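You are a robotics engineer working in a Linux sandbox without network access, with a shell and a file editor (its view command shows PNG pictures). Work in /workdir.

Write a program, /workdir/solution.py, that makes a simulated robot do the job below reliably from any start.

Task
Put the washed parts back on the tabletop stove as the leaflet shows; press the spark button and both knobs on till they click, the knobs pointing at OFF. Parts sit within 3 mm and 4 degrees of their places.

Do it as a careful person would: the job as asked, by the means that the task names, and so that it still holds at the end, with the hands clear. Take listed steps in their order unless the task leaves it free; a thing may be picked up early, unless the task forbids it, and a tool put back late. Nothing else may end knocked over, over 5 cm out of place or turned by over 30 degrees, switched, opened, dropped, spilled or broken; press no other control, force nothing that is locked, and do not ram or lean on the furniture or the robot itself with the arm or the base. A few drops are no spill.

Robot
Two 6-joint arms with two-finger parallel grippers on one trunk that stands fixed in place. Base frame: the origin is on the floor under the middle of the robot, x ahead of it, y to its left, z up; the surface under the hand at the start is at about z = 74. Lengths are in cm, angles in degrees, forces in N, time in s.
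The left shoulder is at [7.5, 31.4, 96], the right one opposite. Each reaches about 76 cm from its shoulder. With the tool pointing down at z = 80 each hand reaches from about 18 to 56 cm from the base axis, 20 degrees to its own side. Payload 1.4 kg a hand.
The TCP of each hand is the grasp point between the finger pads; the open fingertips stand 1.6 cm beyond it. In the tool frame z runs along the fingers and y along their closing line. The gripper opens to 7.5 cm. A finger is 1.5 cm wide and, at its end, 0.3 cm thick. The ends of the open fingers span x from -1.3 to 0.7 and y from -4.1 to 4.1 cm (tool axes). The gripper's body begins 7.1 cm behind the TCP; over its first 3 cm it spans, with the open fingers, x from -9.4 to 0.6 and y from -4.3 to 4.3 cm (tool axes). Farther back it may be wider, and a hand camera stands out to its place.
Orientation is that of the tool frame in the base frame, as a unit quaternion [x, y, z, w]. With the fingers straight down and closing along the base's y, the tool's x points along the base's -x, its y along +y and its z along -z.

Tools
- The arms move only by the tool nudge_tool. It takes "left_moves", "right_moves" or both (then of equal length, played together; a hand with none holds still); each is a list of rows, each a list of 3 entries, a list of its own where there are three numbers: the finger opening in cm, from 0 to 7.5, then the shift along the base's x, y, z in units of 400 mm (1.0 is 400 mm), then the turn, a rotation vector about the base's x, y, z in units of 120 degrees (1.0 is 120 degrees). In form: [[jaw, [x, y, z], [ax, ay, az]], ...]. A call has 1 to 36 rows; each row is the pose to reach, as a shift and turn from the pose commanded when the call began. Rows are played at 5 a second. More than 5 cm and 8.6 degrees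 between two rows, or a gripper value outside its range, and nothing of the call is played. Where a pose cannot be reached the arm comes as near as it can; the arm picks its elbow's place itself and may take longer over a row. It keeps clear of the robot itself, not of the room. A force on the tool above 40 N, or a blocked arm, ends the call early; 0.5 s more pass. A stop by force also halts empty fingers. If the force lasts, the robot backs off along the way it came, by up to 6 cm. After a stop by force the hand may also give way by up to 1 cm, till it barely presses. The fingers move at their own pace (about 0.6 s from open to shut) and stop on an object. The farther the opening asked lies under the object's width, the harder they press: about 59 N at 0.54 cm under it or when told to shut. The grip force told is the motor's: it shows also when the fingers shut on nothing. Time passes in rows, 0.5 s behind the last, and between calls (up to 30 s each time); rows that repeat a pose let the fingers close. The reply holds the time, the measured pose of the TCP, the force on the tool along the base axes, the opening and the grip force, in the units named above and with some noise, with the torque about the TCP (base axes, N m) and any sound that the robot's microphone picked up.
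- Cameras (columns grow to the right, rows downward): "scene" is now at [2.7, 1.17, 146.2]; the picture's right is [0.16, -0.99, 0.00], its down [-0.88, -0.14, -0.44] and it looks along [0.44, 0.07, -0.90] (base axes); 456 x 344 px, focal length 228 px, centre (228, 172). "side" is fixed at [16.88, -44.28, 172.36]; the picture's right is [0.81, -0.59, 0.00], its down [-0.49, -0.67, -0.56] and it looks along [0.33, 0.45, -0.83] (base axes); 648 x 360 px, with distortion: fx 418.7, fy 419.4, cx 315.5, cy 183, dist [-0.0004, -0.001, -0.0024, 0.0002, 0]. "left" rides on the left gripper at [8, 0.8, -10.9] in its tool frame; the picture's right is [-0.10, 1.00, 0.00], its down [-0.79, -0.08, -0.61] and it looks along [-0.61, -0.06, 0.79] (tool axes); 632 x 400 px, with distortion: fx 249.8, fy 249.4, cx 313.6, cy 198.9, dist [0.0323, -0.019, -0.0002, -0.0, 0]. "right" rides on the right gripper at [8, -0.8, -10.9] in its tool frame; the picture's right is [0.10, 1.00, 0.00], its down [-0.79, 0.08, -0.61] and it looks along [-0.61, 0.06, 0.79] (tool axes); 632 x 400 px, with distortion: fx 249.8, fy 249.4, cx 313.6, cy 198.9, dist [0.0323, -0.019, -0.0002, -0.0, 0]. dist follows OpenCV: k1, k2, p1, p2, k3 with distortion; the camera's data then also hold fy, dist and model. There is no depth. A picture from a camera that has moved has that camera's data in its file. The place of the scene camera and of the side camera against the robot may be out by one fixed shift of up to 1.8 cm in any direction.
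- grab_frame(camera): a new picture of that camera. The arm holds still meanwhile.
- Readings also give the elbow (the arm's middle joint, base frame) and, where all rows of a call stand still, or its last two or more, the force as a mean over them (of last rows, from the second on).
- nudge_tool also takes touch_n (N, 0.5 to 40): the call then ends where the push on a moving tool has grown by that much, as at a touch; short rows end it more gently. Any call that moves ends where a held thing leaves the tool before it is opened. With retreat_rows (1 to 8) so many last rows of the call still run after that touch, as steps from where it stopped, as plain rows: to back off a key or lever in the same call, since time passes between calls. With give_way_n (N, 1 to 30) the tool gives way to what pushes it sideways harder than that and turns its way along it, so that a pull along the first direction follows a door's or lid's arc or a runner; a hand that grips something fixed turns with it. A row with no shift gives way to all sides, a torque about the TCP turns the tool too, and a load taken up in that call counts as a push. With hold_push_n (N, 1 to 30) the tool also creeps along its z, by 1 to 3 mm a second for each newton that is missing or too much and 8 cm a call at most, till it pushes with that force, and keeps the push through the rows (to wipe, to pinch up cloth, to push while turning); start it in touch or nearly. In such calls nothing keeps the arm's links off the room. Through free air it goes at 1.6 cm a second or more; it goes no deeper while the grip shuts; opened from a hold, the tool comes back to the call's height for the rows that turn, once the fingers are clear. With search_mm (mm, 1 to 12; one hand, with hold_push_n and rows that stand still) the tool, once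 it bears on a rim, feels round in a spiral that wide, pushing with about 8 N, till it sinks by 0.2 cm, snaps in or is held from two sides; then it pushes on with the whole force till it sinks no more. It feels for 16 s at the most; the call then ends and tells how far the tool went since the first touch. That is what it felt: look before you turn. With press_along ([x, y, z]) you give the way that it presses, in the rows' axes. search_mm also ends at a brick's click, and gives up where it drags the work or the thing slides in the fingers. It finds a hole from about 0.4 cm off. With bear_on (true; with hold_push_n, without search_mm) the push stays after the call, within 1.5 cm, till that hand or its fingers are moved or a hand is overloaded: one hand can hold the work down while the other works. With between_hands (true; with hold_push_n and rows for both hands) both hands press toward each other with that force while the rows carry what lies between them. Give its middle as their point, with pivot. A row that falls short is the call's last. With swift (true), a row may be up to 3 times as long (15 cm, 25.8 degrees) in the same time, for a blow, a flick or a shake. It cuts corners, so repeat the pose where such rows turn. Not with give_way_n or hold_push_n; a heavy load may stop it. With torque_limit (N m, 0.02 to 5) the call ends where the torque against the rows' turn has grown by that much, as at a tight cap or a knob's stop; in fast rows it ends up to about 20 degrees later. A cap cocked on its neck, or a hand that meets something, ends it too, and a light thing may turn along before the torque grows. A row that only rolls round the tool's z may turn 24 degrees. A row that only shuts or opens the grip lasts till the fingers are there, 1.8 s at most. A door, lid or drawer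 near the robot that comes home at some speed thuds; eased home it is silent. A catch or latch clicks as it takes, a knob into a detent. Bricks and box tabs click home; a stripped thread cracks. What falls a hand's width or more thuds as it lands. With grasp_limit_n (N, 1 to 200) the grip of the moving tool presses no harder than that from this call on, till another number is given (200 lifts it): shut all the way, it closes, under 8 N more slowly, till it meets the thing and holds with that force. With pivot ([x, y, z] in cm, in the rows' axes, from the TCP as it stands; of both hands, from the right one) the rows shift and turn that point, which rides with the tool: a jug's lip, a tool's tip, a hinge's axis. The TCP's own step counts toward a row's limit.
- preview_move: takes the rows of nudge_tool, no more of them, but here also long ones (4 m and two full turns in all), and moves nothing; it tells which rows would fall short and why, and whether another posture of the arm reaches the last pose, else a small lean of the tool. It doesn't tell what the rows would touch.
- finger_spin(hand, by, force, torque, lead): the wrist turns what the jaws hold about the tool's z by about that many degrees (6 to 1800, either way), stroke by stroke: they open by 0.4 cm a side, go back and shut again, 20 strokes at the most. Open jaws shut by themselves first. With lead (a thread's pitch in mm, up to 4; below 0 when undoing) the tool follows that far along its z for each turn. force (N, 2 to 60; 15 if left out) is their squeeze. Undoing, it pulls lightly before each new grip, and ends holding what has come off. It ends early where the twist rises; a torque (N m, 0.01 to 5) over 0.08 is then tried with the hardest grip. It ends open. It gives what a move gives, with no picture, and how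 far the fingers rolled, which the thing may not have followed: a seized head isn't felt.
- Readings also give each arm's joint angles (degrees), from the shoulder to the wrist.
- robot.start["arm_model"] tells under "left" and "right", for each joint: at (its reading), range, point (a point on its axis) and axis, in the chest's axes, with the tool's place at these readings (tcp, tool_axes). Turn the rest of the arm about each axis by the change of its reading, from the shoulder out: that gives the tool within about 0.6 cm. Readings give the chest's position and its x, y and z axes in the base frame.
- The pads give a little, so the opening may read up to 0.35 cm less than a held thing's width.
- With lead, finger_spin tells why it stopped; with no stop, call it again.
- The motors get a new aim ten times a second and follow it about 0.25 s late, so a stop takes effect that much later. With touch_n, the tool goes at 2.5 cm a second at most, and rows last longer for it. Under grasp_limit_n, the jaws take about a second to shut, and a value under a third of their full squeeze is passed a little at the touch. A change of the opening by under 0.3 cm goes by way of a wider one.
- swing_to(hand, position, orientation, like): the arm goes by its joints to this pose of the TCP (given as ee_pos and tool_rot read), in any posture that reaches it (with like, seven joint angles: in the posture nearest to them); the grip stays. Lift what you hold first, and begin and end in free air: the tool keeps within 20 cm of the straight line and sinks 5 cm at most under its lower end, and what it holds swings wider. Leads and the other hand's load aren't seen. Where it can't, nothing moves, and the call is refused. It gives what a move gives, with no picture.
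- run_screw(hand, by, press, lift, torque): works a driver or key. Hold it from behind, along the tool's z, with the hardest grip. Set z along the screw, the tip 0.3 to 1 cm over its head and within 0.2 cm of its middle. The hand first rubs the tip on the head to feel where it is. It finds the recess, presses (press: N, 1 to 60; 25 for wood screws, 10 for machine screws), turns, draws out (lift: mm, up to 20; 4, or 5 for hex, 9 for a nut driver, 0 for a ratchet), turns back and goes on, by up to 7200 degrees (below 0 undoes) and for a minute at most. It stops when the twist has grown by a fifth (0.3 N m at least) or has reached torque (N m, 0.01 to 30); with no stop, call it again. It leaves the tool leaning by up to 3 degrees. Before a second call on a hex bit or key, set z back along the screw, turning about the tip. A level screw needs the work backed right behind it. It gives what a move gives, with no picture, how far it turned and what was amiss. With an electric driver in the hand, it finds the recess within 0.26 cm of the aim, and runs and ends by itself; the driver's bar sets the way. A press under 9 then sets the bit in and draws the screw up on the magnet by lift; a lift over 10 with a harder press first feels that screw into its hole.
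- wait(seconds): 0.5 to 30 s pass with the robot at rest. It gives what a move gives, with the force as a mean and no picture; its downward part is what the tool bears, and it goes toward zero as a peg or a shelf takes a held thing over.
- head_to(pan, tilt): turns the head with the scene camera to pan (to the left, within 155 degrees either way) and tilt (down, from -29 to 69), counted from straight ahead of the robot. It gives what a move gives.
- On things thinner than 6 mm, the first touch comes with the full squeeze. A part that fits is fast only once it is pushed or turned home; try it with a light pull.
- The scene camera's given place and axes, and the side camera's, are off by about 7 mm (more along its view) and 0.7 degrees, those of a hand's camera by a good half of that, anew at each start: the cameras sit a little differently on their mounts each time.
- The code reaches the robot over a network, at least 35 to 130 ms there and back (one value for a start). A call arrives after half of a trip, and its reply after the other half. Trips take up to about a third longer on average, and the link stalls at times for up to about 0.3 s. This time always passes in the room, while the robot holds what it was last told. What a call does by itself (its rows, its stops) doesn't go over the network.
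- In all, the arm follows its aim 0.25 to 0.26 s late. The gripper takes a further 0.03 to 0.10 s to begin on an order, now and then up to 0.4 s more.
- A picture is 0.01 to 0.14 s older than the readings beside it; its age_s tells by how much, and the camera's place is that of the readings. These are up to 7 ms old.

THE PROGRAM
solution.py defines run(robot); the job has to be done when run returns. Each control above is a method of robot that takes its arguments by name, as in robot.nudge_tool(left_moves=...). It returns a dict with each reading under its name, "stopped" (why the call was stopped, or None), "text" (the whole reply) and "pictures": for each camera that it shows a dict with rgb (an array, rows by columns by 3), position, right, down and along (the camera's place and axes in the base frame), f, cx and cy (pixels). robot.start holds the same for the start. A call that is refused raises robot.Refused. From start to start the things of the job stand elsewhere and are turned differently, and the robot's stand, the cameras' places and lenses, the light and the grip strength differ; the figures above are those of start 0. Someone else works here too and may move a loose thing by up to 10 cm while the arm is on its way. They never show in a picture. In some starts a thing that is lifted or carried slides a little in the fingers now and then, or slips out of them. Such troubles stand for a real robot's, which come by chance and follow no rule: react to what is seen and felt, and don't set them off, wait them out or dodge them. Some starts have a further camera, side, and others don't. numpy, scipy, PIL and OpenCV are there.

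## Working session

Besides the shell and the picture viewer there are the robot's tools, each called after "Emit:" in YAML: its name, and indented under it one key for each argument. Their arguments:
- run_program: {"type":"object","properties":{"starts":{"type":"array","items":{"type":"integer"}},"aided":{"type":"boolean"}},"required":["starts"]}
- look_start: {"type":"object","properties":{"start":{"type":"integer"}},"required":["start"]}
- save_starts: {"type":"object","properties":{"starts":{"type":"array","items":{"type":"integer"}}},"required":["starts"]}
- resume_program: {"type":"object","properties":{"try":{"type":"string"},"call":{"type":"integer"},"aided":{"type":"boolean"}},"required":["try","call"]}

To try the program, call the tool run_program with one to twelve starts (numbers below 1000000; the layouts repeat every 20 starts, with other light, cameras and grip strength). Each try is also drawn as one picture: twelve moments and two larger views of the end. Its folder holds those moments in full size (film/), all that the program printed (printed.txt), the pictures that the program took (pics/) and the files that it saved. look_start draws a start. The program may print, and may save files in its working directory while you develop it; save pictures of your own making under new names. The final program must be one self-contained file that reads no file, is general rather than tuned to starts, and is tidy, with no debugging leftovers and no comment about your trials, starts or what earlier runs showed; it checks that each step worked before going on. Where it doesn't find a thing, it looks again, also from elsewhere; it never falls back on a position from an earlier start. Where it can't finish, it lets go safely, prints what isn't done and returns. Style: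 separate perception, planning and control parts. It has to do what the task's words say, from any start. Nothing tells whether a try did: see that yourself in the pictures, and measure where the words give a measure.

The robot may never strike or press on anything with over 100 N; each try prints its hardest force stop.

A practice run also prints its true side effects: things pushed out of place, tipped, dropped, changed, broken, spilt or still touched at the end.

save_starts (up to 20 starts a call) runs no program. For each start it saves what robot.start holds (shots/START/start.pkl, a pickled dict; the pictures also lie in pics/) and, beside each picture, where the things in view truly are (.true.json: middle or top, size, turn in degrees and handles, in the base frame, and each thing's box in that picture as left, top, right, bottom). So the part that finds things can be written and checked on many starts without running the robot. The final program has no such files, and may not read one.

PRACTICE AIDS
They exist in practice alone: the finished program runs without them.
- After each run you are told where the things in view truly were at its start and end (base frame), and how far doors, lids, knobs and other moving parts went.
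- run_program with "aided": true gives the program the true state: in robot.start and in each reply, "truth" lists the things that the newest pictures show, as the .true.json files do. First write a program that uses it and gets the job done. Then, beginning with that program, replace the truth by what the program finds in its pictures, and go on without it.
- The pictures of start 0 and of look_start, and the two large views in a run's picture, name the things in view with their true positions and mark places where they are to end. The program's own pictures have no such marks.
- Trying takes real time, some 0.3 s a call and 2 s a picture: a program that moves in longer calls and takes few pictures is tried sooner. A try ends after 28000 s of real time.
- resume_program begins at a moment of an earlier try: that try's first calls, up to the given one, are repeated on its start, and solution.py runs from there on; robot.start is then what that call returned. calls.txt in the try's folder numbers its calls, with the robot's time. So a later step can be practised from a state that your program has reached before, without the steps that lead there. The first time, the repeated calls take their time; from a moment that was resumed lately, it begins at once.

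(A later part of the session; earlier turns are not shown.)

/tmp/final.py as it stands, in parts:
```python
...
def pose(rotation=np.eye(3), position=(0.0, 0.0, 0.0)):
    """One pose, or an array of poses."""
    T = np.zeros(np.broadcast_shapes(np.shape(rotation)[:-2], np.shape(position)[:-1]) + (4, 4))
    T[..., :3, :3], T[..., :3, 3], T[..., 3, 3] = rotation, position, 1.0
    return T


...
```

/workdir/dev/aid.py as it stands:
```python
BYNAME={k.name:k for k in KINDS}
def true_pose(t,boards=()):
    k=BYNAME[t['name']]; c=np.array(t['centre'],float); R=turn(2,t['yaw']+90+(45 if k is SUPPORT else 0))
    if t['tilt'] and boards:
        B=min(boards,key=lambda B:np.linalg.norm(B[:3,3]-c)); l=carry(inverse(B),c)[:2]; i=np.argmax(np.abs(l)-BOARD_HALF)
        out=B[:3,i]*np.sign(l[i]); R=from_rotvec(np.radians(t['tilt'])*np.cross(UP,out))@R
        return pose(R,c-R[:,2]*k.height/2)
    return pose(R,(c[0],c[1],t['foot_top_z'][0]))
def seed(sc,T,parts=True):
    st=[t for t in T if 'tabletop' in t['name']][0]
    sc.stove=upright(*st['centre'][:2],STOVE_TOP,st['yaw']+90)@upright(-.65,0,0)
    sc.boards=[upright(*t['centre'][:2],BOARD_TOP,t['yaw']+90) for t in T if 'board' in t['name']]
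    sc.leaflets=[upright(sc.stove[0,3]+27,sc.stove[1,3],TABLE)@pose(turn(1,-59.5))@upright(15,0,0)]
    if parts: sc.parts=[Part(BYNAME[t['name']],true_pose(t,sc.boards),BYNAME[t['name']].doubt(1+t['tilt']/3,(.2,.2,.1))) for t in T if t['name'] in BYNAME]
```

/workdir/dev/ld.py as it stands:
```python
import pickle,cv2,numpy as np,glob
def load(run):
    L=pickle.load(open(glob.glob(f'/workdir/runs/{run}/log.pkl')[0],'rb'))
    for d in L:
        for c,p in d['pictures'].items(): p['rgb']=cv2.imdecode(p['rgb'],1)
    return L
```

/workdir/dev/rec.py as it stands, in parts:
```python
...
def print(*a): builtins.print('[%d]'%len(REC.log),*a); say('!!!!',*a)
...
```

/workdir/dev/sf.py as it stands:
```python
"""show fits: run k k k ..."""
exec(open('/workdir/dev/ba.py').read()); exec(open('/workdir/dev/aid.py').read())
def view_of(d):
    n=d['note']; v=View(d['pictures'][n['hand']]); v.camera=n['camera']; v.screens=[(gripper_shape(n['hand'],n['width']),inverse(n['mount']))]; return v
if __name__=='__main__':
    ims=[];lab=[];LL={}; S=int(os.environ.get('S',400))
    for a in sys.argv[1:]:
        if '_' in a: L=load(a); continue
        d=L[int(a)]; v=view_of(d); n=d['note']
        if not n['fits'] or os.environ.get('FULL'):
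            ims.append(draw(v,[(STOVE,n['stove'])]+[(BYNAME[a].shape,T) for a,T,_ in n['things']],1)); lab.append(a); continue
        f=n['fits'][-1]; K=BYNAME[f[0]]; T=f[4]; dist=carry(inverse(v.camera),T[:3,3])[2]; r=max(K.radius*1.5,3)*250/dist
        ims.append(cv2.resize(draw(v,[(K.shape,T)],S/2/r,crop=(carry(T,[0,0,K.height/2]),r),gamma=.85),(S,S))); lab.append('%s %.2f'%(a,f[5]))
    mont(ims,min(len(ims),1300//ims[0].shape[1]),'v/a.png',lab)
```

```bash
cd /workdir && grep -n '!!!!\|stopped: [A-Za-z][a-z]* ' runs/011_start27/dev.txt | grep -v 'stopped: None' | cut -c1-220 | head -60
```

```text
209:   call 183 left {} F [-0.4, 0.2, 0.6] w 0.04 stopped: stopped in row 8 (left hand): the held thing left the tool; the commanded p heard None
210:!!!! the large burner cap has slipped from the fingers; trying again
277:!!!! the left hand did not get through; trying again
284:!!!! the pan support is not seen in the fingers; trying again
285:   call 250 left {} F [-0.5, 0.7, 0.3] w 0.0 stopped: stopped in row 15 (left hand): the held thing left the tool; the commanded  heard None
286:!!!! the pan support has slipped from the fingers; trying again
312:   call 280 right {'touch_n': 8} F [-1.8, -0.9, -0.2] w 0.56 stopped: stopped in row 4 (right hand): the force on the tool changed by as much as  heard None
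326:   call 294 right {'touch_n': 8} F [-0.5, 0.8, -2.2] w 0.56 stopped: stopped in row 6 (right hand): the force on the tool changed by as much as  heard None
330:   call 296 right {'hold_push_n': 8, 'press_along': [0, 0, -1], 'search_mm': 6} F [0.9, 0.7, 3.2] w 0.56 stopped: stopped in row 6 (right hand): it sank and bears again, or is held from two heard None
367:!!!! the left hand did not get through; trying again
368:!!!! the left hand did not get through; trying again
369:   call 339 left {} F [-1.0, -0.7, 7.6] w 0.59 stopped: stopped in row 15 (left hand): the force on the tool passed its limit at 52 heard None
370:!!!! the left hand did not get through; trying again
371:   call 341 left {} F [0.4, -2.8, 0.7] w 0.58 stopped: stopped in row 9 (left hand): the force on the tool passed its limit at 42  heard None
372:!!!! the left hand did not get through; trying again
373:   call 343 left {} F [-2.1, 0.1, -2.1] w 0.58 stopped: stopped in row 10 (left hand): the force on the tool passed its limit at 40 heard None
374:!!!! the left hand did not get through; trying again
379:   call 349 left {'touch_n': 8} F [0.1, -1.6, -0.5] w 0.58 stopped: stopped in row 5 (left hand): the force on the tool changed by as much as w heard None
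398:   call 368 left {'touch_n': 8} F [-1.2, 0.3, 0.5] w 0.56 stopped: stopped in row 6 (left hand): the force on the tool changed by as much as w heard None
514:!!!! the left pan support does not sit right; trying again
526:!!!! the left large burner cap does not sit right; trying again
561:   call 508 left {'touch_n': 8} F [-0.4, -0.4, 1.3] w 5.7 stopped: stopped in row 4 (left hand): the force on the tool changed by as much as w heard None
571:   call 517 left {'touch_n': 8} F [2.8, -1.3, 1.9] w 5.7 stopped: stopped in row 4 (left hand): the force on the tool changed by as much as w heard None
575:   call 519 left {'hold_push_n': 8, 'press_along': [0, 0, -1], 'search_mm': 6} F [-0.5, -0.3, -0.2] w 5.69 stopped: stopped in row 6 (left hand): it sank and bears again, or is held from two  heard None
598:   call 538 left {'touch_n': 8} F [3.1, -0.2, 0.4] w 0.58 stopped: stopped in row 5 (left hand): the force on the tool changed by as much as w heard None
608:   call 546 left {'touch_n': 8} F [-1.6, 0.2, 0.7] w 0.58 stopped: stopped in row 5 (left hand): the force on the tool changed by as much as w heard None
622:   call 559 left {'touch_n': 8} F [0.6, 0.6, -0.5] w 0.58 stopped: stopped in row 5 (left hand): the force on the tool changed by as much as w heard None
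626:   call 561 left {'hold_push_n': 8, 'press_along': [0, 0, -1], 'search_mm': 6} F [0.0, 0.4, -0.5] w 0.58 stopped: stopped in row 6 (left hand): it sank and bears again, or is held from two  heard None
630:!!!! the left pan support does not go home; trying again
657:!!!! All parts are in their places.
```

```bash
cd /workdir && sed -n 200,225p runs/011_start27/dev.txt | cut -c1-200; echo ...; sed -n 262,410p runs/011_start27/dev.txt | cut -c1-200
```

```text
     trk urner cap 0.93,0.93/237 [-0.3  0.1 -0.0 | 0.03  0.02  0.03] at 35.95 35.42 74.65 l0.1 y-0.0 TRUE [36.6, 34.2] y-90.0 t0 z74.6 
   pic 177 t378 l loc 0.82/1022 [-0.0  0.1 -0.1 |-0.02 -0.06 -0.02] 
     trk urner cap 0.93,0.93/272 [-0.0 -0.0  0.0 |-0.04  0.06  0.01] at 35.91 35.48 74.66 l0.1 y0.0 TRUE [36.6, 34.2] y-90.0 t0 z74.6 
   call 178 left {'touch_n': 10} F [-0.2, 0.0, 0.4] w 7.51 stopped: None heard None
   pic 179 t381 l loc 0.75/657 [-0.0  0.0 -0.0 | 0.00 -0.03 -0.00] 
     trk urner cap 0.79,0.76/294 [-0.1  0.1 -0.0 |-0.01 -0.02 -0.01] at 35.91 35.46 74.65 l0.2 y-0.0 TRUE [36.6, 34.2] y-90.0 t0 z74.6 
   jaws 0.0 -> 5.69
   pic 182 t386 l loc 0.84/1171 [-0.1  0.0  0.0 | 0.02  0.00 -0.02] 
     trk urner cap 0.82,0.83/246 [ 0.5 -0.2 -0.0 | 0.05  0.01  0.01] at 35.99 35.46 76.76 l0.3 y0.0 TRUE [36.7, 34.2] y-90.0 t0 z76.7 
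   call 183 left {} F [-0.4, 0.2, 0.6] w 0.04 stopped: stopped in row 8 (left hand): the held thing left the tool; the commanded p heard None
!!!! the large burner cap has slipped from the fingers; trying again
   LOSE large burner cap [36.  35.5 76.8] 8
   jaws 7.5 -> 7.45
   pic 187 t397 l loc 0.86/948 [-0.0 -0.1  0.1 | 0.09 -0.02  0.00] 
     admit large burner cap m1.12 at 38.1 32.0 74.6 l0 TRUE [38.8, 30.8] y-118.0 t0 z74.6
     admit stove knob m1.55 at 28.6 39.0 74.6 l0 TRUE [29.3, 37.8] y93.0 t0 z74.6
   LOSE large burner cap [38.1 32.  74.6] 4
   pic 189 t409 l loc 0.84/1090 [ 0.0  0.2  0.0 |-0.01 -0.07 -0.01] 
     admit large burner cap m1.56 at 38.1 32.1 74.6 l0 TRUE [38.8, 30.8] y-118.0 t0 z74.6
     admit stove knob m1.58 at 28.6 39.0 74.7 l0 TRUE [29.3, 37.8] y93.0 t0 z74.6
== left large burner cap left cost 0.4 lean 0 from [38.1 32.1 74.6] direct
   pic 191 t414 l loc 0.85/995 [ 0.1  0.0  0.1 | 0.06 -0.02  0.01] 
     trk urner cap 0.92,0.92/238 [ 0.4  0.0  0.0 | 0.04  0.01  0.01] at 38.13 32.08 74.61 l0.4 y0.0 TRUE [38.8, 30.8] y-118.0 t0 z74.6 
   pic 193 t418 l loc 0.90/662 [-0.0 -0.1  0.1 | 0.04 -0.01 -0.03] 
     trk urner cap 0.93,0.93/217 [-0.2  0.0  0.0 | 0.01 -0.01 -0.02] at 38.14 32.07 74.59 l0.1 y0.0 TRUE [38.8, 30.8] y-118.0 t0 z74.6 
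   call 194 left {'touch_n': 10} F [-1.1, 0.7, 0.4] w 7.45 stopped: None heard None
...
   jaws 6.3 -> 6.24
   pic 230 t480 l loc 0.78/1944 [ 0.0  0.0  0.0 |-0.00 -0.01 -0.00] 
     trk urner cap 0.98,0.98/189 [ 0.2 -0.4 -0.0 |-0.01 -0.06  0.08] at 43.40 -0.39 83.76 l0.4 y-39.9 TRUE [44.0, -1.6] y-113.0 t0 z83.7 
     misfit 0.06 0.08 0.4
== left pan support left cost 0.0 lean 1 from [30.3 50.4 74.9] direct
   pic 233 t487 l loc 0.00/0 [ 0.0  0.0  0.0 | 0.00  0.00  0.00] no stove
     trk n support 0.92,0.92/1056 [-0.5  0.1  0.1 | 0.30 -0.27 -0.19] at 30.58 50.14 74.73 l0.1 y45.0 TRUE [31.3, 48.9] y-90.0 t0 z74.6 
   pic 235 t489 l loc 0.00/0 [ 0.0  0.0  0.0 | 0.00  0.00  0.00] no stove
     trk n support 0.93,0.93/1111 [ 0.0 -0.0  0.0 | 0.04  0.04  0.00] at 30.62 50.19 74.74 l0.1 y45.0 TRUE [31.3, 48.9] y-90.0 t0 z74.6 
   call 236 left {'touch_n': 10} F [-1.0, 0.8, 0.8] w 2.34 stopped: None heard None
   pic 237 t491 l loc 0.00/0 [ 0.0  0.0  0.0 | 0.00  0.00  0.00] no stove
     trk n support 0.93,0.93/1103 [-0.0  0.0 -0.0 |-0.05  0.02  0.03] at 30.57 50.20 74.76 l0.1 y45.0 TRUE [31.3, 48.9] y-90.0 t0 z74.6 
   jaws 0.0 -> 0.55
   pic 240 t494 l loc 0.00/0 [ 0.0  0.0  0.0 | 0.00  0.00  0.00] no stove
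     trk n support 0.93,0.93/1017 [ 0.0 -0.1 -0.2 | 0.11 -0.02  0.03] at 30.53 50.08 77.15 l0.3 y-135.1 TRUE [31.3, 48.8] y-90.0 t0 z76.9 
!!!! the left hand did not get through; trying again
   pic 244 t500 l loc 0.88/2249 [ 0.5  0.1  0.1 | 0.05  0.30  0.05] 
     trk n support 0.28,0.35/1043 [ 0.0  0.0  0.0 | 0.00  0.00  0.00] at 43.49 20.21 86.40 l3.5 y134.3 TRUE [37.6, 27.3] y-126.0 t115 z76.3 NOT THERE
   pic 246 t505 l loc 0.84/2310 [ 0.1 -0.0  0.0 | 0.01 -0.00 -0.03] 
     trk n support 0.27,0.38/1080 [ 0.0  0.0  0.0 | 0.00  0.00  0.00] at 43.56 19.67 86.34 l2.3 y134.3 TRUE [37.7, 27.1] y-127.0 t117 z76.4 NOT THERE
   pic 248 t510 l loc 0.84/2254 [-0.0  0.0  0.0 |-0.00  0.01  0.01] 
     trk n support 0.31,0.44/1031 [ 0.0  0.0  0.0 | 0.00  0.00  0.00] at 43.40 18.68 82.60 l0.1 y134.9 TRUE [37.1, 27.1] y-120.0 t130 z74.4 NOT THERE
!!!! the pan support is not seen in the fingers; trying again
   call 250 left {} F [-0.5, 0.7, 0.3] w 0.0 stopped: stopped in row 15 (left hand): the held thing left the tool; the commanded  heard None
!!!! the pan support has slipped from the fingers; trying again
   LOSE pan support [43.4 18.7 82.6] 8
   jaws 2.37 -> 2.37
   pic 254 t523 l loc 0.86/1809 [-0.1  0.0  0.1 |-0.02  0.03  0.03] 
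   pic 256 t533 l loc 0.87/2305 [-0.1 -0.0 -0.1 | 0.05 -0.12  0.01] 
   pic 258 t543 l loc 0.92/1992 [ 0.0 -0.1 -0.1 | 0.03  0.01  0.05] 
     admit pan support m1.13 at 22.0 33.4 74.5 l4 TRUE [22.6, 32.2] y-145.0 t4 z73.9
   LOSE pan support [22.  33.4 74.5] 4
   pic 260 t553 l loc 0.81/1156 [-0.0 -0.0 -0.0 | 0.07  0.00  0.01] 
== left pan support right cost 2.0 lean 25 from [ 36.3 -36.9  74.7] direct
   pic 263 t562 r loc 0.90/1177 [ 0.0 -0.1 -0.1 | 0.04 -0.03  0.01] 
     trk n support 0.98,0.98/1385 [ 0.3  0.2 -0.0 | 0.16  0.02 -0.13] at 36.47 -36.88 74.61 l0.3 y17.4 TRUE [37.0, -37.9] y62.0 t0 z74.6 
   pic 265 t566 r loc 0.90/1136 [-0.0 -0.1 -0.0 | 0.02  0.01 -0.04] 
     trk n support 0.98,0.98/1394 [ 0.0 -0.1 -0.0 | 0.00 -0.01 -0.02] at 36.48 -36.88 74.59 l0.2 y17.4 TRUE [37.0, -37.9] y62.0 t0 z74.6 
   call 266 right {'touch_n': 10} F [-0.5, -0.1, 0.9] w 2.33 stopped: None heard None
   pic 267 t569 r loc 0.88/1034 [ 0.1 -0.1  0.1 |-0.02  0.01 -0.02] 
     trk n support 0.96,0.96/1300 [ 0.0 -0.0 -0.1 |-0.00 -0.09 -0.03] at 36.47 -36.97 74.56 l0.2 y17.3 TRUE [37.0, -37.9] y62.0 t0 z74.6 
   jaws 0.0 -> 0.56
   pic 270 t574 r loc 0.91/1161 [-0.1  0.0 -0.1 |-0.00 -0.01 -0.03] 
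     trk n support 0.98,0.98/1202 [-0.4  0.4 -0.1 |-0.04  0.01  0.03] at 35.85 -36.60 76.68 l1.2 y-162.8 TRUE [36.4, -37.6] y62.0 t1 z76.5 
   pic 273 t583 r loc 0.90/1813 [ 0.0 -0.1  0.0 | 0.10  0.09  0.00] 
     trk n support 0.93,0.93/1242 [-2.7  2.6 -0.1 |-0.23 -0.21 -0.32] at 42.99 18.36 85.96 l4.0 y-134.9 TRUE [43.8, 17.3] y90.0 t4 z85.3 
   pic 275 t585 r loc 0.90/1780 [-0.1  0.1 -0.1 | 0.02 -0.01 -0.08] 
     trk n support 0.95,0.95/1233 [-0.0  0.1  0.1 |-0.00 -0.00 -0.00] at 43.02 18.31 85.84 l1.2 y-134.8 TRUE [43.7, 17.1] y90.0 t1 z85.6 
   pic 277 t589 r loc 0.88/1704 [ 0.0 -0.0 -0.1 | 0.04 -0.02  0.05] 
     trk n support 0.96,0.96/1199 [-0.0  0.0  0.1 |-0.00 -0.00  0.00] at 43.21 18.46 82.66 l0.4 y-134.8 TRUE [43.9, 17.3] y90.0 t0 z82.6 
   call 280 right {'touch_n': 8} F [-1.8, -0.9, -0.2] w 0.56 stopped: stopped in row 4 (right hand): the force on the tool changed by as much as  heard None
   pic 281 t594 r loc 0.86/1607 [ 0.0 -0.1 -0.1 | 0.08  0.02  0.09] 
     trk n support 0.92,0.92/1187 [-0.0 -0.0  0.0 |-0.00 -0.00  0.00] at 43.20 18.41 81.97 l0.5 y-134.9 TRUE [43.8, 17.2] y90.0 t0 z81.9 
     misfit 0.33 1.07 0.5
   call 282 right {'hold_push_n': 4, 'press_along': [0, 0, -1]} F [1.5, 0.6, 1.1] w 0.56 stopped: None heard None
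   pic 283 t597 r loc 0.86/1606 [ 0.0 -0.0 -0.0 | 0.01 -0.01  0.00] 
     trk n support 0.93,0.93/1187 [-0.0 -0.0 -0.0 | 0.00 -0.00 -0.00] at 43.20 18.41 81.97 l0.5 y-135.0 TRUE [43.8, 17.2] y90.0 t0 z81.9 
     misfit 0.33 1.07 0.5
   pic 285 t600 r loc 0.86/1670 [-0.0 -0.0 -0.0 | 0.01 -0.06 -0.05] 
     trk n support 0.93,0.93/1187 [-0.0  0.0  0.0 |-0.00 -0.00  0.00] at 43.03 18.39 82.12 l0.9 y-134.9 TRUE [43.7, 17.2] y90.0 t1 z82.0 
   pic 287 t602 r loc 0.85/1641 [ 0.0  0.1  0.1 |-0.08  0.05 -0.03] 
     trk n support 0.91,0.91/1187 [ 0.0 -0.0 -0.0 |-0.00  0.00 -0.00] at 42.90 18.62 82.23 l0.8 y-134.6 TRUE [43.6, 17.4] y90.0 t1 z82.1 
   pic 289 t605 r loc 0.86/1656 [ 0.0  0.0  0.1 |-0.04  0.08  0.01] 
     trk n support 0.93,0.93/1186 [-0.0  0.0 -0.0 | 0.00  0.00 -0.00] at 42.96 18.65 82.35 l0.8 y-134.8 TRUE [43.6, 17.5] y90.0 t1 z82.2 
   call 294 right {'touch_n': 8} F [-0.5, 0.8, -2.2] w 0.56 stopped: stopped in row 6 (right hand): the force on the tool changed by as much as  heard None
   pic 295 t611 r loc 0.83/1697 [ 0.0 -0.1  0.0 |-0.02  0.04  0.05] 
     trk n support 0.93,0.93/1180 [-0.7  0.3 -0.1 |-0.02 -0.07 -0.06] at 43.20 18.49 81.93 l0.7 y-135.1 TRUE [43.8, 17.3] y90.0 t1 z81.8 
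     misfit 0.26 1.03 0.7
   call 296 right {'hold_push_n': 8, 'press_along': [0, 0, -1], 'search_mm': 6} F [0.9, 0.7, 3.2] w 0.56 stopped: stopped in row 6 (right hand): it sank and bears again, or is held from two heard None
   pic 297 t623 r loc 0.77/1811 [ 0.1 -0.0  0.0 |-0.01  0.01  0.04] 
     trk n support 0.95,0.95/936 [-0.6  0.5  0.0 |-0.05 -0.04 -0.06] at 43.61 18.83 80.95 l0.5 y-134.8 TRUE [44.2, 17.6] y90.0 t1 z80.9 
     misfit 0.28 0.05 0.5
   jaws 2.37 -> 2.37
   pic 300 t628 r loc 0.76/1981 [-0.0 -0.0  0.0 | 0.04  0.00 -0.03] 
     trk n support 0.94,0.94/1077 [-0.2  0.0  0.1 | 0.23  0.11 -0.01] at 43.59 18.80 80.89 l0.2 y-134.7 TRUE [44.2, 17.6] y90.0 t0 z80.9 
     misfit 0.25 -0.01 0.2
   pic 302 t631 r loc 0.77/1630 [ 0.1 -0.1 -0.2 | 0.13 -0.01 -0.01] 
     trk n support 0.92,0.92/809 [ 0.1  0.0  0.1 |-0.00  0.06 -0.05] at 43.59 18.86 80.85 l0.1 y-134.6 TRUE [44.2, 17.6] y90.0 t0 z80.9 
     misfit 0.28 -0.05 0.2
   pic 304 t635 r loc 0.77/2319 [ 0.0 -0.1  0.4 |-0.13  0.02  0.14] 
     trk n support 0.92,0.92/955 [ 0.1 -0.0  0.1 |-0.12 -0.05  0.07] at 43.47 18.81 80.91 l0.0 y-134.5 TRUE [44.2, 17.6] y90.0 t0 z80.9 
     misfit 0.15 0.01 0.4
   pic 307 t644 r loc 0.97/167 [ 0.1 -0.0 -0.1 | 0.04  0.03  0.03] 
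   pic 309 t652 r loc 0.90/1490 [ 0.1 -0.1  0.1 |-0.06  0.11  0.02] 
   pic 311 t660 r loc 0.00/0 [ 0.0  0.0  0.0 | 0.00  0.00  0.00] no stove
     admit stove knob m1.45 at 23.6 -17.0 74.6 l0 TRUE [24.2, -18.2] y-120.0 t0 z74.6
   pic 314 t670 r loc 0.86/4330 [-0.0 -0.0  0.2 |-0.11 -0.01  0.07] 
   pic 318 t684 l loc 0.88/1888 [-0.1 -0.1  0.1 |-0.01 -0.06 -0.04] 
   pic 320 t691 l loc 0.72/576 [-0.1  0.2 -0.2 |-0.10 -0.10 -0.01] 
   pic 322 t697 l loc 0.86/1630 [ 0.1 -0.0  0.1 | 0.06 -0.00 -0.06] 
     admit pan support m0.93 at 22.0 33.4 74.1 l3 TRUE [22.6, 32.2] y-145.0 t4 z73.9
   LOSE pan support [22.  33.4 74.1] 4
   pic 324 t703 l loc 0.86/1558 [ 0.1 -0.1  0.1 | 0.02 -0.07 -0.10] 
     admit pan support m1.40 at 22.0 33.1 74.3 l4 TRUE [22.5, 31.9] y-148.0 t4 z73.9
== right pan support left cost 0.6 lean 8 from [22.  33.1 74.3] direct
   pic 326 t708 l loc 0.93/872 [ 0.1  0.1  0.1 | 0.03 -0.06  0.02] 
     trk n support 0.92,0.92/1145 [-0.0  0.4 -0.1 |-0.09  0.04  0.14] at 21.89 33.15 74.44 l3.6 y77.4 TRUE [22.5, 31.9] y-148.0 t4 z73.9 
   pic 328 t712 l loc 0.92/535 [-0.0  0.0  0.1 |-0.01 -0.01  0.03] 
     trk n support 0.91,0.91/1178 [-0.1  0.1  0.0 | 0.00 -0.01  0.01] at 21.89 33.13 74.45 l3.5 y77.4 TRUE [22.5, 31.9] y-148.0 t4 z73.9 
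   call 329 left {'touch_n': 10} F [0.0, -0.7, 1.0] w 2.4 stopped: None heard None
   pic 330 t715 l loc 0.99/192 [ 0.0 -0.0  0.0 |-0.01  0.01  0.01] 
     trk n support 0.91,0.91/1187 [ 0.0 -0.1  0.0 |-0.00 -0.00 -0.02] at 21.89 33.13 74.43 l3.6 y77.4 TRUE [22.5, 31.9] y-148.0 t4 z73.9 
   jaws 0.0 -> 0.57
   pic 333 t719 l loc 0.83/216 [ 0.1 -0.1  0.2 |-0.00  0.10  0.05] 
     trk n support 0.90,0.89/1203 [-12.2 -6.5  0.5 | 0.43 -0.92 -0.96] at 22.02 32.87 75.65 l13.1 y-99.4 TRUE [22.3, 32.2] y-144.0 t13 z73.7 
!!!! the left hand did not get through; trying again
!!!! the left hand did not get through; trying again
   call 339 left {} F [-1.0, -0.7, 7.6] w 0.59 stopped: stopped in row 15 (left hand): the force on the tool passed its limit at 52 heard None
!!!! the left hand did not get through; trying again
   call 341 left {} F [0.4, -2.8, 0.7] w 0.58 stopped: stopped in row 9 (left hand): the force on the tool passed its limit at 42  heard None
!!!! the left hand did not get through; trying again
   call 343 left {} F [-2.1, 0.1, -2.1] w 0.58 stopped: stopped in row 10 (left hand): the force on the tool passed its limit at 40 heard None
!!!! the left hand did not get through; trying again
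   pic 346 t745 l loc 0.60/1738 [ 1.1  1.1 -0.6 |-0.37  0.33  0.72] 
     trk n support 0.48,0.90/1209 [ 6.7  4.7 -0.7 |-0.80  0.29  0.66] at 38.91 38.76 77.94 l9.7 y-170.1 TRUE [40.3, 36.7] y145.0 t8 z76.0 
   pic 348 t751 l loc 0.58/1506 [ 0.0  0.0  0.0 | 0.00  0.00  0.00] DISAGREE
     trk n support 0.83,0.83/1254 [ 0.1  0.1  0.0 |-0.01  0.01 -0.01] at 40.14 38.20 76.49 l0.3 y-168.3 TRUE [41.2, 36.6] y147.0 t1 z75.8 
   call 349 left {'touch_n': 8} F [0.1, -1.6, -0.5] w 0.58 stopped: stopped in row 5 (left hand): the force on the tool changed by as much as w heard None
   jaws 2.37 -> 2.38
   pic 352 t761 l loc 0.56/1935 [ 0.0  0.0  0.0 | 0.00  0.00  0.00] DISAGREE
     trk n support 0.81,0.91/1403 [-0.7  0.6  0.2 |-0.11  0.03  0.68] at 40.12 38.09 75.28 l0.9 y-168.4 TRUE [41.1, 36.6] y147.0 t3 z74.5 
== right pan support left cost 0.1 lean 4 from [40.1 38.1 75.3] direct
   pic 354 t768 l loc 0.52/2337 [ 0.0  0.0  0.0 | 0.00  0.00  0.00] DISAGREE
     trk n support 0.91,0.91/1112 [ 0.3 -3.2  0.3 | 0.24  0.03  0.06] at 40.36 38.12 75.35 l2.6 y-168.1 TRUE [41.1, 36.6] y147.0 t3 z74.5 
   pic 356 t776 l loc 0.55/2003 [ 0.0  0.0  0.0 | 0.00  0.00  0.00] DISAGREE
     trk n support 0.88,0.88/1177 [-0.0 -0.0  0.0 | 0.02 -0.04 -0.06] at 40.38 38.09 75.29 l2.6 y-168.1 TRUE [41.1, 36.6] y147.0 t3 z74.5 
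   call 357 left {'touch_n': 10} F [0.1, -0.5, 0.8] w 2.38 stopped: None heard None
   pic 358 t783 l loc 0.58/1574 [ 0.0  0.0  0.0 | 0.00  0.00  0.00] DISAGREE
     trk n support 0.89,0.89/1182 [-0.1 -0.1  0.0 | 0.04 -0.07 -0.03] at 40.42 38.02 75.25 l2.7 y-168.0 TRUE [41.1, 36.6] y147.0 t3 z74.5 
   jaws 0.0 -> 0.56
   pic 361 t791 l loc 0.58/1978 [ 0.0  0.0  0.0 | 0.00  0.00  0.00] DISAGREE
     trk n support 0.92,0.92/1085 [ 0.3  0.0 -0.2 | 0.02  0.15  0.05] at 40.20 37.94 77.40 l2.2 y-168.2 TRUE [40.9, 36.6] y147.0 t3 z76.7 
   pic 363 t802 l loc 0.72/2943 [-0.3  0.0  0.1 |-0.13  0.02 -0.09] 
     trk n support 0.92,0.92/1086 [ 0.1  0.1  0.1 |-0.01  0.00  0.00] at 43.43 -0.24 86.19 l0.5 y135.6 TRUE [44.1, -1.5] y90.0 t0 z86.1 
   pic 365 t806 l loc 0.69/2647 [ 0.0 -0.0  0.1 | 0.03  0.07 -0.01] 
     trk n support 0.95,0.95/1086 [ 0.0  0.1 -0.0 |-0.00  0.00 -0.00] at 43.41 -0.14 82.55 l0.1 y135.2 TRUE [44.1, -1.4] y90.0 t0 z82.5 
   call 368 left {'touch_n': 8} F [-1.2, 0.3, 0.5] w 0.56 stopped: stopped in row 6 (left hand): the force on the tool changed by as much as w heard None
   pic 369 t812 l loc 0.66/2729 [-0.0 -0.0 -0.1 |-0.07 -0.10  0.03] 
     trk n support 0.93,0.93/1068 [ 0.5 -1.2  0.2 | 0.10  0.06  0.05] at 43.47 -0.19 81.77 l1.8 y135.1 TRUE [44.1, -1.5] y90.0 t2 z81.4 
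     misfit 0.15 0.87 1.8
   call 370 left {'hold_push_n': 4, 'press_along': [0, 0, -1]} F [-0.3, -0.3, 2.0] w 0.56 stopped: None heard None
   pic 371 t816 l loc 0.69/2678 [ 0.0 -0.0 -0.0 |-0.01 -0.00  0.00] 
     trk n support 0.92,0.92/1068 [-0.1 -0.0 -0.0 |-0.00 -0.01  0.00] at 43.48 -0.24 81.75 l1.7 y135.1 TRUE [44.1, -1.5] y90.0 t2 z81.5 
     misfit 0.11 0.85 1.7
   pic 373 t819 l loc 0.69/2631 [ 0.0 -0.0  0.1 | 0.02  0.06 -0.04] 
     trk n support 0.94,0.94/1075 [-0.3  0.4 -0.1 |-0.03 -0.03 -0.01] at 43.54 -0.48 82.30 l0.4 y135.2 TRUE [44.2, -1.7] y90.0 t0 z82.2 
   call 378 left {'touch_n': 8} F [0.6, 0.1, -2.3] w 0.56 stopped: None heard None
   pic 379 t827 l loc 0.70/2661 [-0.0  0.0  0.1 | 0.04  0.04  0.00] 
     trk n support 0.95,0.95/926 [-0.1  0.2 -0.0 |-0.02 -0.00 -0.00] at 43.37 -0.36 80.99 l0.6 y135.0 TRUE [44.1, -1.6] y90.0 t1 z80.9 
```

```bash
cd /workdir && ls runs/011_start27 runs/011_start27/film | head -40; cat > dev/calls.py <<'E'
"""show calls: run k0 k1"""
exec(open('/workdir/dev/ba.py').read())
L=pickle.load(open(f'/workdir/runs/{sys.argv[1]}/log.pkl','rb'))
for k in range(int(sys.argv[2]),int(sys.argv[3])+1):
    d=L[k]
    if d['tag']!='nudge_tool': print(k,d['tag']); continue
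    h='left' if 'left_moves' in d['kw'] else 'right'; rows=d['kw'][h+'_moves']
    T=pose(Rotation.from_quat(d[h+'_tool_rot']).as_matrix(),d[h+'_ee_pos'])
    print(k,h,'t%.1f'%d['t'],len(rows),'rows last',np.round(np.array(rows[-1][1])*40,1),np.round(np.array(rows[-1][2])*120,0),'pos',d[h+'_ee_pos'],'J',np.round(d[h+'_joint angles']),'w',d[h+'_grip_width'],'F',d[h+'_wrist_force'],d['stopped'])
    if os.environ.get('TXT'): print('     ',d['text'][:int(os.environ['TXT'])])
E
cat dev/ba.py | head -30; python dev/calls.py 011_start27 238 252; python dev/calls.py 011_start27 331 345
```

```text
runs/011_start27:
calls.txt
dev.txt
film
film.png
log.pkl
pics
printed.txt
solution.py

runs/011_start27/film:
00_0s.png
01_49s.png
02_95s.png
03_147s.png
04_213s.png
05_307s.png
06_381s.png
07_543s.png
08_758s.png
09_995s.png
10_1107s.png
11_1280s.png
"""development only: bundle adjustment of model dimensions from edges"""
import sys,os; sys.path.insert(0,'/workdir/dev')
from ld import *; from mont import mont
import glob
for f in sorted(glob.glob('/workdir/src/*.py')):
    exec(compile(open(f).read(),f,'exec'))
np.set_printoptions(precision=3,suppress=True,linewidth=170)
def draw(view,items,scale=2,others=(),flip=True,crop=None,gamma=.7,color=(255,0,255)):
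    im=cv2.resize((255*(view.rgb[...,::-1]/255)**gamma).astype('u1'),None,fx=scale,fy=scale,interpolation=cv2.INTER_CUBIC)
    C=inverse(view.camera); pl=[(s,C@T) for s,T in items]; oth=[(s,C@T) for s,T in others]
    for i,(s,T) in enumerate(pl):
        e=view.edges_of(s,T,pl[:i]+pl[i+1:]+oth)
        for u in view.pixels(carry(T,e.points)):
            cv2.circle(im,tuple(np.round(((u+.5)*scale-.5)*8).astype(int)),6 if scale>1.5 else 3,color,-1,cv2.LINE_AA,3)
        for m in s.marks:
            u=view.pixels(carry(T,[*m[:2],0])); cv2.circle(im,tuple(np.round(((u+.5)*scale-.5)*8).astype(int)),12,(0,255,0),-1,cv2.LINE_AA,3)
    if crop is not None:
        u=view.project(crop[0]); x,y=(u*scale).astype(int); h=int(crop[1]*scale)
        im=cv2.copyMakeBorder(im,h+2000,h+2000,h+2000,h+2000,0)[y+2000:y+2000+2*h,x+2000:x+2000+2*h]
    return im[::-1,::-1].copy() if flip else im

def bundle(make,params,free,obs,iters=(3,2,2,1.5,1.5),psig=.3,verbose=True):
    """make(params,o)->Shape; obs: dicts with view, T (shape pose in base), guess, sigma"""
    params=dict(params); p0=dict(params)
    for reach in iters:
        H=np.eye(len(free))/psig**2; g=np.array([(p0[k]-params[k]) for k in free])/psig**2; grp={};tot=[];cache={}
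        for o in obs:
            key=o.get('key')
            if key not in cache: cache[key]=(make(params,o),[make({**params,k:params[k]+1e-4},o) for k in free])
            s,ds=cache[key]
238 left t493.2 3 rows last [0. 0. 0.] [0. 0. 0.] pos [27.5, 45.52, 79.53] J [-36.  22.   0. 124.  34.  93.  11.] w 0.55 F [-0.9, -0.1, -0.3] None
239 left t494.2 2 rows last [-0.  -0.1  2.5] [0. 0. 0.] pos [27.44, 45.47, 81.98] J [-36.  19.   0. 122.  40.  93.  11.] w 0.55 F [0.8, -0.2, -2.9] None
240 grab_frame
241 left t498.6 14 rows last [ 12.7 -24.3   9.4] [ -1.   1. -90.] pos [40.08, 22.74, 91.49] J [ 18.  27.   0.  86.  67.  96. -25.] w 0.55 F [-1.8, 5.6, -2.0] None
242 left t499.4 1 rows last [-0.1  1.   0.6] [ 3.  0. -0.] pos [40.15, 22.81, 91.9] J [ 18.  27.   0.  86.  68.  96. -25.] w 0.54 F [2.5, 1.5, -1.5] None
243 left t500.3 1 rows last [ 0.1 -1.6 -0.6] [-5. -0.  1.] pos [40.26, 22.13, 91.56] J [ 18.  27.   0.  86.  67.  95. -25.] w 0.54 F [-0.7, 4.1, -1.4] None
244 grab_frame
245 left t504.7 1 rows last [-0.1 -0.6 -0.1] [-2.  0.  0.] pos [40.34, 21.7, 91.4] J [ 18.  27.   0.  86.  66.  94. -25.] w 0.55 F [-0.7, 3.8, -2.0] None
246 grab_frame
247 left t509.5 4 rows last [-0.1 -0.3 -3.8] [-1.  0.  0.] pos [40.2, 20.88, 87.55] J [ 18.  29.   0.  92.  58.  91. -24.] w 0.55 F [0.7, 3.0, -1.7] None
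248 grab_frame
249 left t513.8 2 rows last [0.  0.1 2. ] [ 0. -0. -0.] pos [40.26, 20.73, 89.4] J [ 18.  28.   0.  89.  62.  91. -24.] w 0.55 F [0.3, 1.9, -2.0] None
250 left t517.6 15 rows last [-3.  12.2 -8.2] [ 0. -1. 90.] pos [37.13, 31.19, 84.07] J [ -6.  20.   0. 113.  43.  91.  36.] w 0.0 F [-0.5, 0.7, 0.3] stopped in row 15 (left hand): the held thing left the tool; the commanded pose is now the measured one
251 left t519.2 3 rows last [0. 0. 0.] [0. 0. 0.] pos [37.14, 31.16, 84.07] J [ -6.  20.   0. 113.  43.  91.  36.] w 2.37 F [0.2, 0.2, -0.2] None
252 left t520.7 4 rows last [-0. -0.  4.] [ 0.  0. -0.] pos [37.21, 31.16, 88.02] J [ -6.  17.   0. 108.  52.  91.  36.] w 2.37 F [-1.1, 0.6, -1.6] None
331 left t718.0 3 rows last [0. 0. 0.] [0. 0. 0.] pos [21.44, 27.28, 79.07] J [  4. -10.   0. 161.  26.  99.  83.] w 0.57 F [0.4, -0.1, 0.7] None
332 left t719.1 2 rows last [0.  0.  2.5] [-0.  0.  0.] pos [21.29, 27.73, 81.15] J [  3. -16.   0. 158.  34. 100.  85.] w 0.74 F [-1.1, 2.0, -24.7] None
333 grab_frame
334 left t725.8 20 rows last [ 15.2 -20.6  11.7] [ 13.  -1. -98.] pos [36.33, 6.83, 93.04] J [ 40.  24.   0.  87.  59. 101.  20.] w 0.57 F [-2.1, 1.9, -3.1] None
335 left t727.2 4 rows last [ 3.8 -5.1 -1.3] [  1.  -3. -25.] pos [38.71, 5.81, 92.09] J [ 43.  33.   0.  76.  63. 104.  -3.] w 0.58 F [-4.6, 10.3, 1.1] None
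336 left t728.5 3 rows last [-1.   2.7  0.7] [7. 2. 1.] pos [38.78, 5.92, 92.64] J [ 42.  33.   0.  74.  65. 104.  -3.] w 0.58 F [1.9, 0.9, -1.0] None
337 left t730.2 5 rows last [ 1.5 -4.1 -0.8] [-10.  -4.  -1.] pos [38.69, 5.32, 92.28] J [ 43.  32.   0.  77.  62. 104.  -3.] w 0.58 F [-3.6, 9.4, 15.8] None
338 left t731.4 3 rows last [-1.   2.3  0.8] [6. 2. 0.] pos [38.68, 5.35, 92.56] J [ 43.  32.   0.  76.  62. 104.  -3.] w 0.58 F [-4.0, 7.7, -2.5] None
339 left t735.3 20 rows last [ -1.2  27.9 -11. ] [ -5. -10.  89.] pos [41.17, 18.56, 93.94] J [ 15.   9.   0. 106.  43.  92.  37.] w 0.59 F [-1.0, -0.7, 7.6] stopped in row 15 (left hand): the force on the tool passed its limit at 52 N (the readings are from after the stop); the commanded pose is now the measured one
340 left t736.1 1 rows last [-0.   0.   0.5] [-0. -0. -0.] pos [40.65, 19.28, 93.93] J [ 15.   8.   0. 105.  45.  94.  38.] w 0.58 F [-0.5, -1.0, -2.6] None
341 left t738.6 14 rows last [ -4.8  16.4 -12.6] [19. 10.  1.] pos [38.54, 22.45, 91.7] J [  4.   6.   0. 114.  40.  78.  25.] w 0.58 F [0.4, -2.8, 0.7] stopped in row 9 (left hand): the force on the tool passed its limit at 42 N (the readings are from after the stop); the commanded pose is now the measured one
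342 left t739.5 1 rows last [-0.   0.   0.5] [ 0. -0.  0.] pos [38.48, 22.6, 91.91] J [  4.   6.   0. 114.  41.  79.  26.] w 0.58 F [0.5, -5.2, -1.9] None
343 left t742.3 13 rows last [ -2.4  13.1 -10.4] [28.  5.  0.] pos [36.51, 31.57, 86.21] J [ -3.   9.   0. 122.  34.  93.  10.] w 0.58 F [-2.1, 0.1, -2.1] stopped in row 10 (left hand): the force on the tool passed its limit at 40 N (the readings are from after the stop); the commanded pose is now the measured one
344 left t743.5 3 rows last [-0.   0.   3.3] [ 0.  0. -0.] pos [36.59, 31.7, 89.34] J [ -3.   6.   0. 118.  41.  93.  10.] w 0.58 F [0.8, 0.8, -3.3] None
345 left t745.2 4 rows last [-0.5  4.3 -7.7] [10.  1.  0.] pos [35.86, 35.89, 81.66] J [ -5.  14.   0. 129.  21. 102.   5.] w 0.58 F [-1.5, -0.9, -2.1] None
```

```bash
cd /workdir && FULL=1 python dev/sf.py 011_start27 240 244 248 324 333 346 && cat runs/011_start27/printed.txt | tail -30
```

```text
[184] the large burner cap has slipped from the fingers; trying again
[242] the left hand did not get through; trying again
[249] the pan support is not seen in the fingers; trying again
[251] the pan support has slipped from the fingers; trying again
[336] the left hand did not get through; trying again
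[338] the left hand did not get through; trying again
[340] the left hand did not get through; trying again
[342] the left hand did not get through; trying again
[344] the left hand did not get through; trying again
[475] the left pan support does not sit right; trying again
[484] the left large burner cap does not sit right; trying again
[563] the left pan support does not go home; trying again
[580] All parts are in their places.
```

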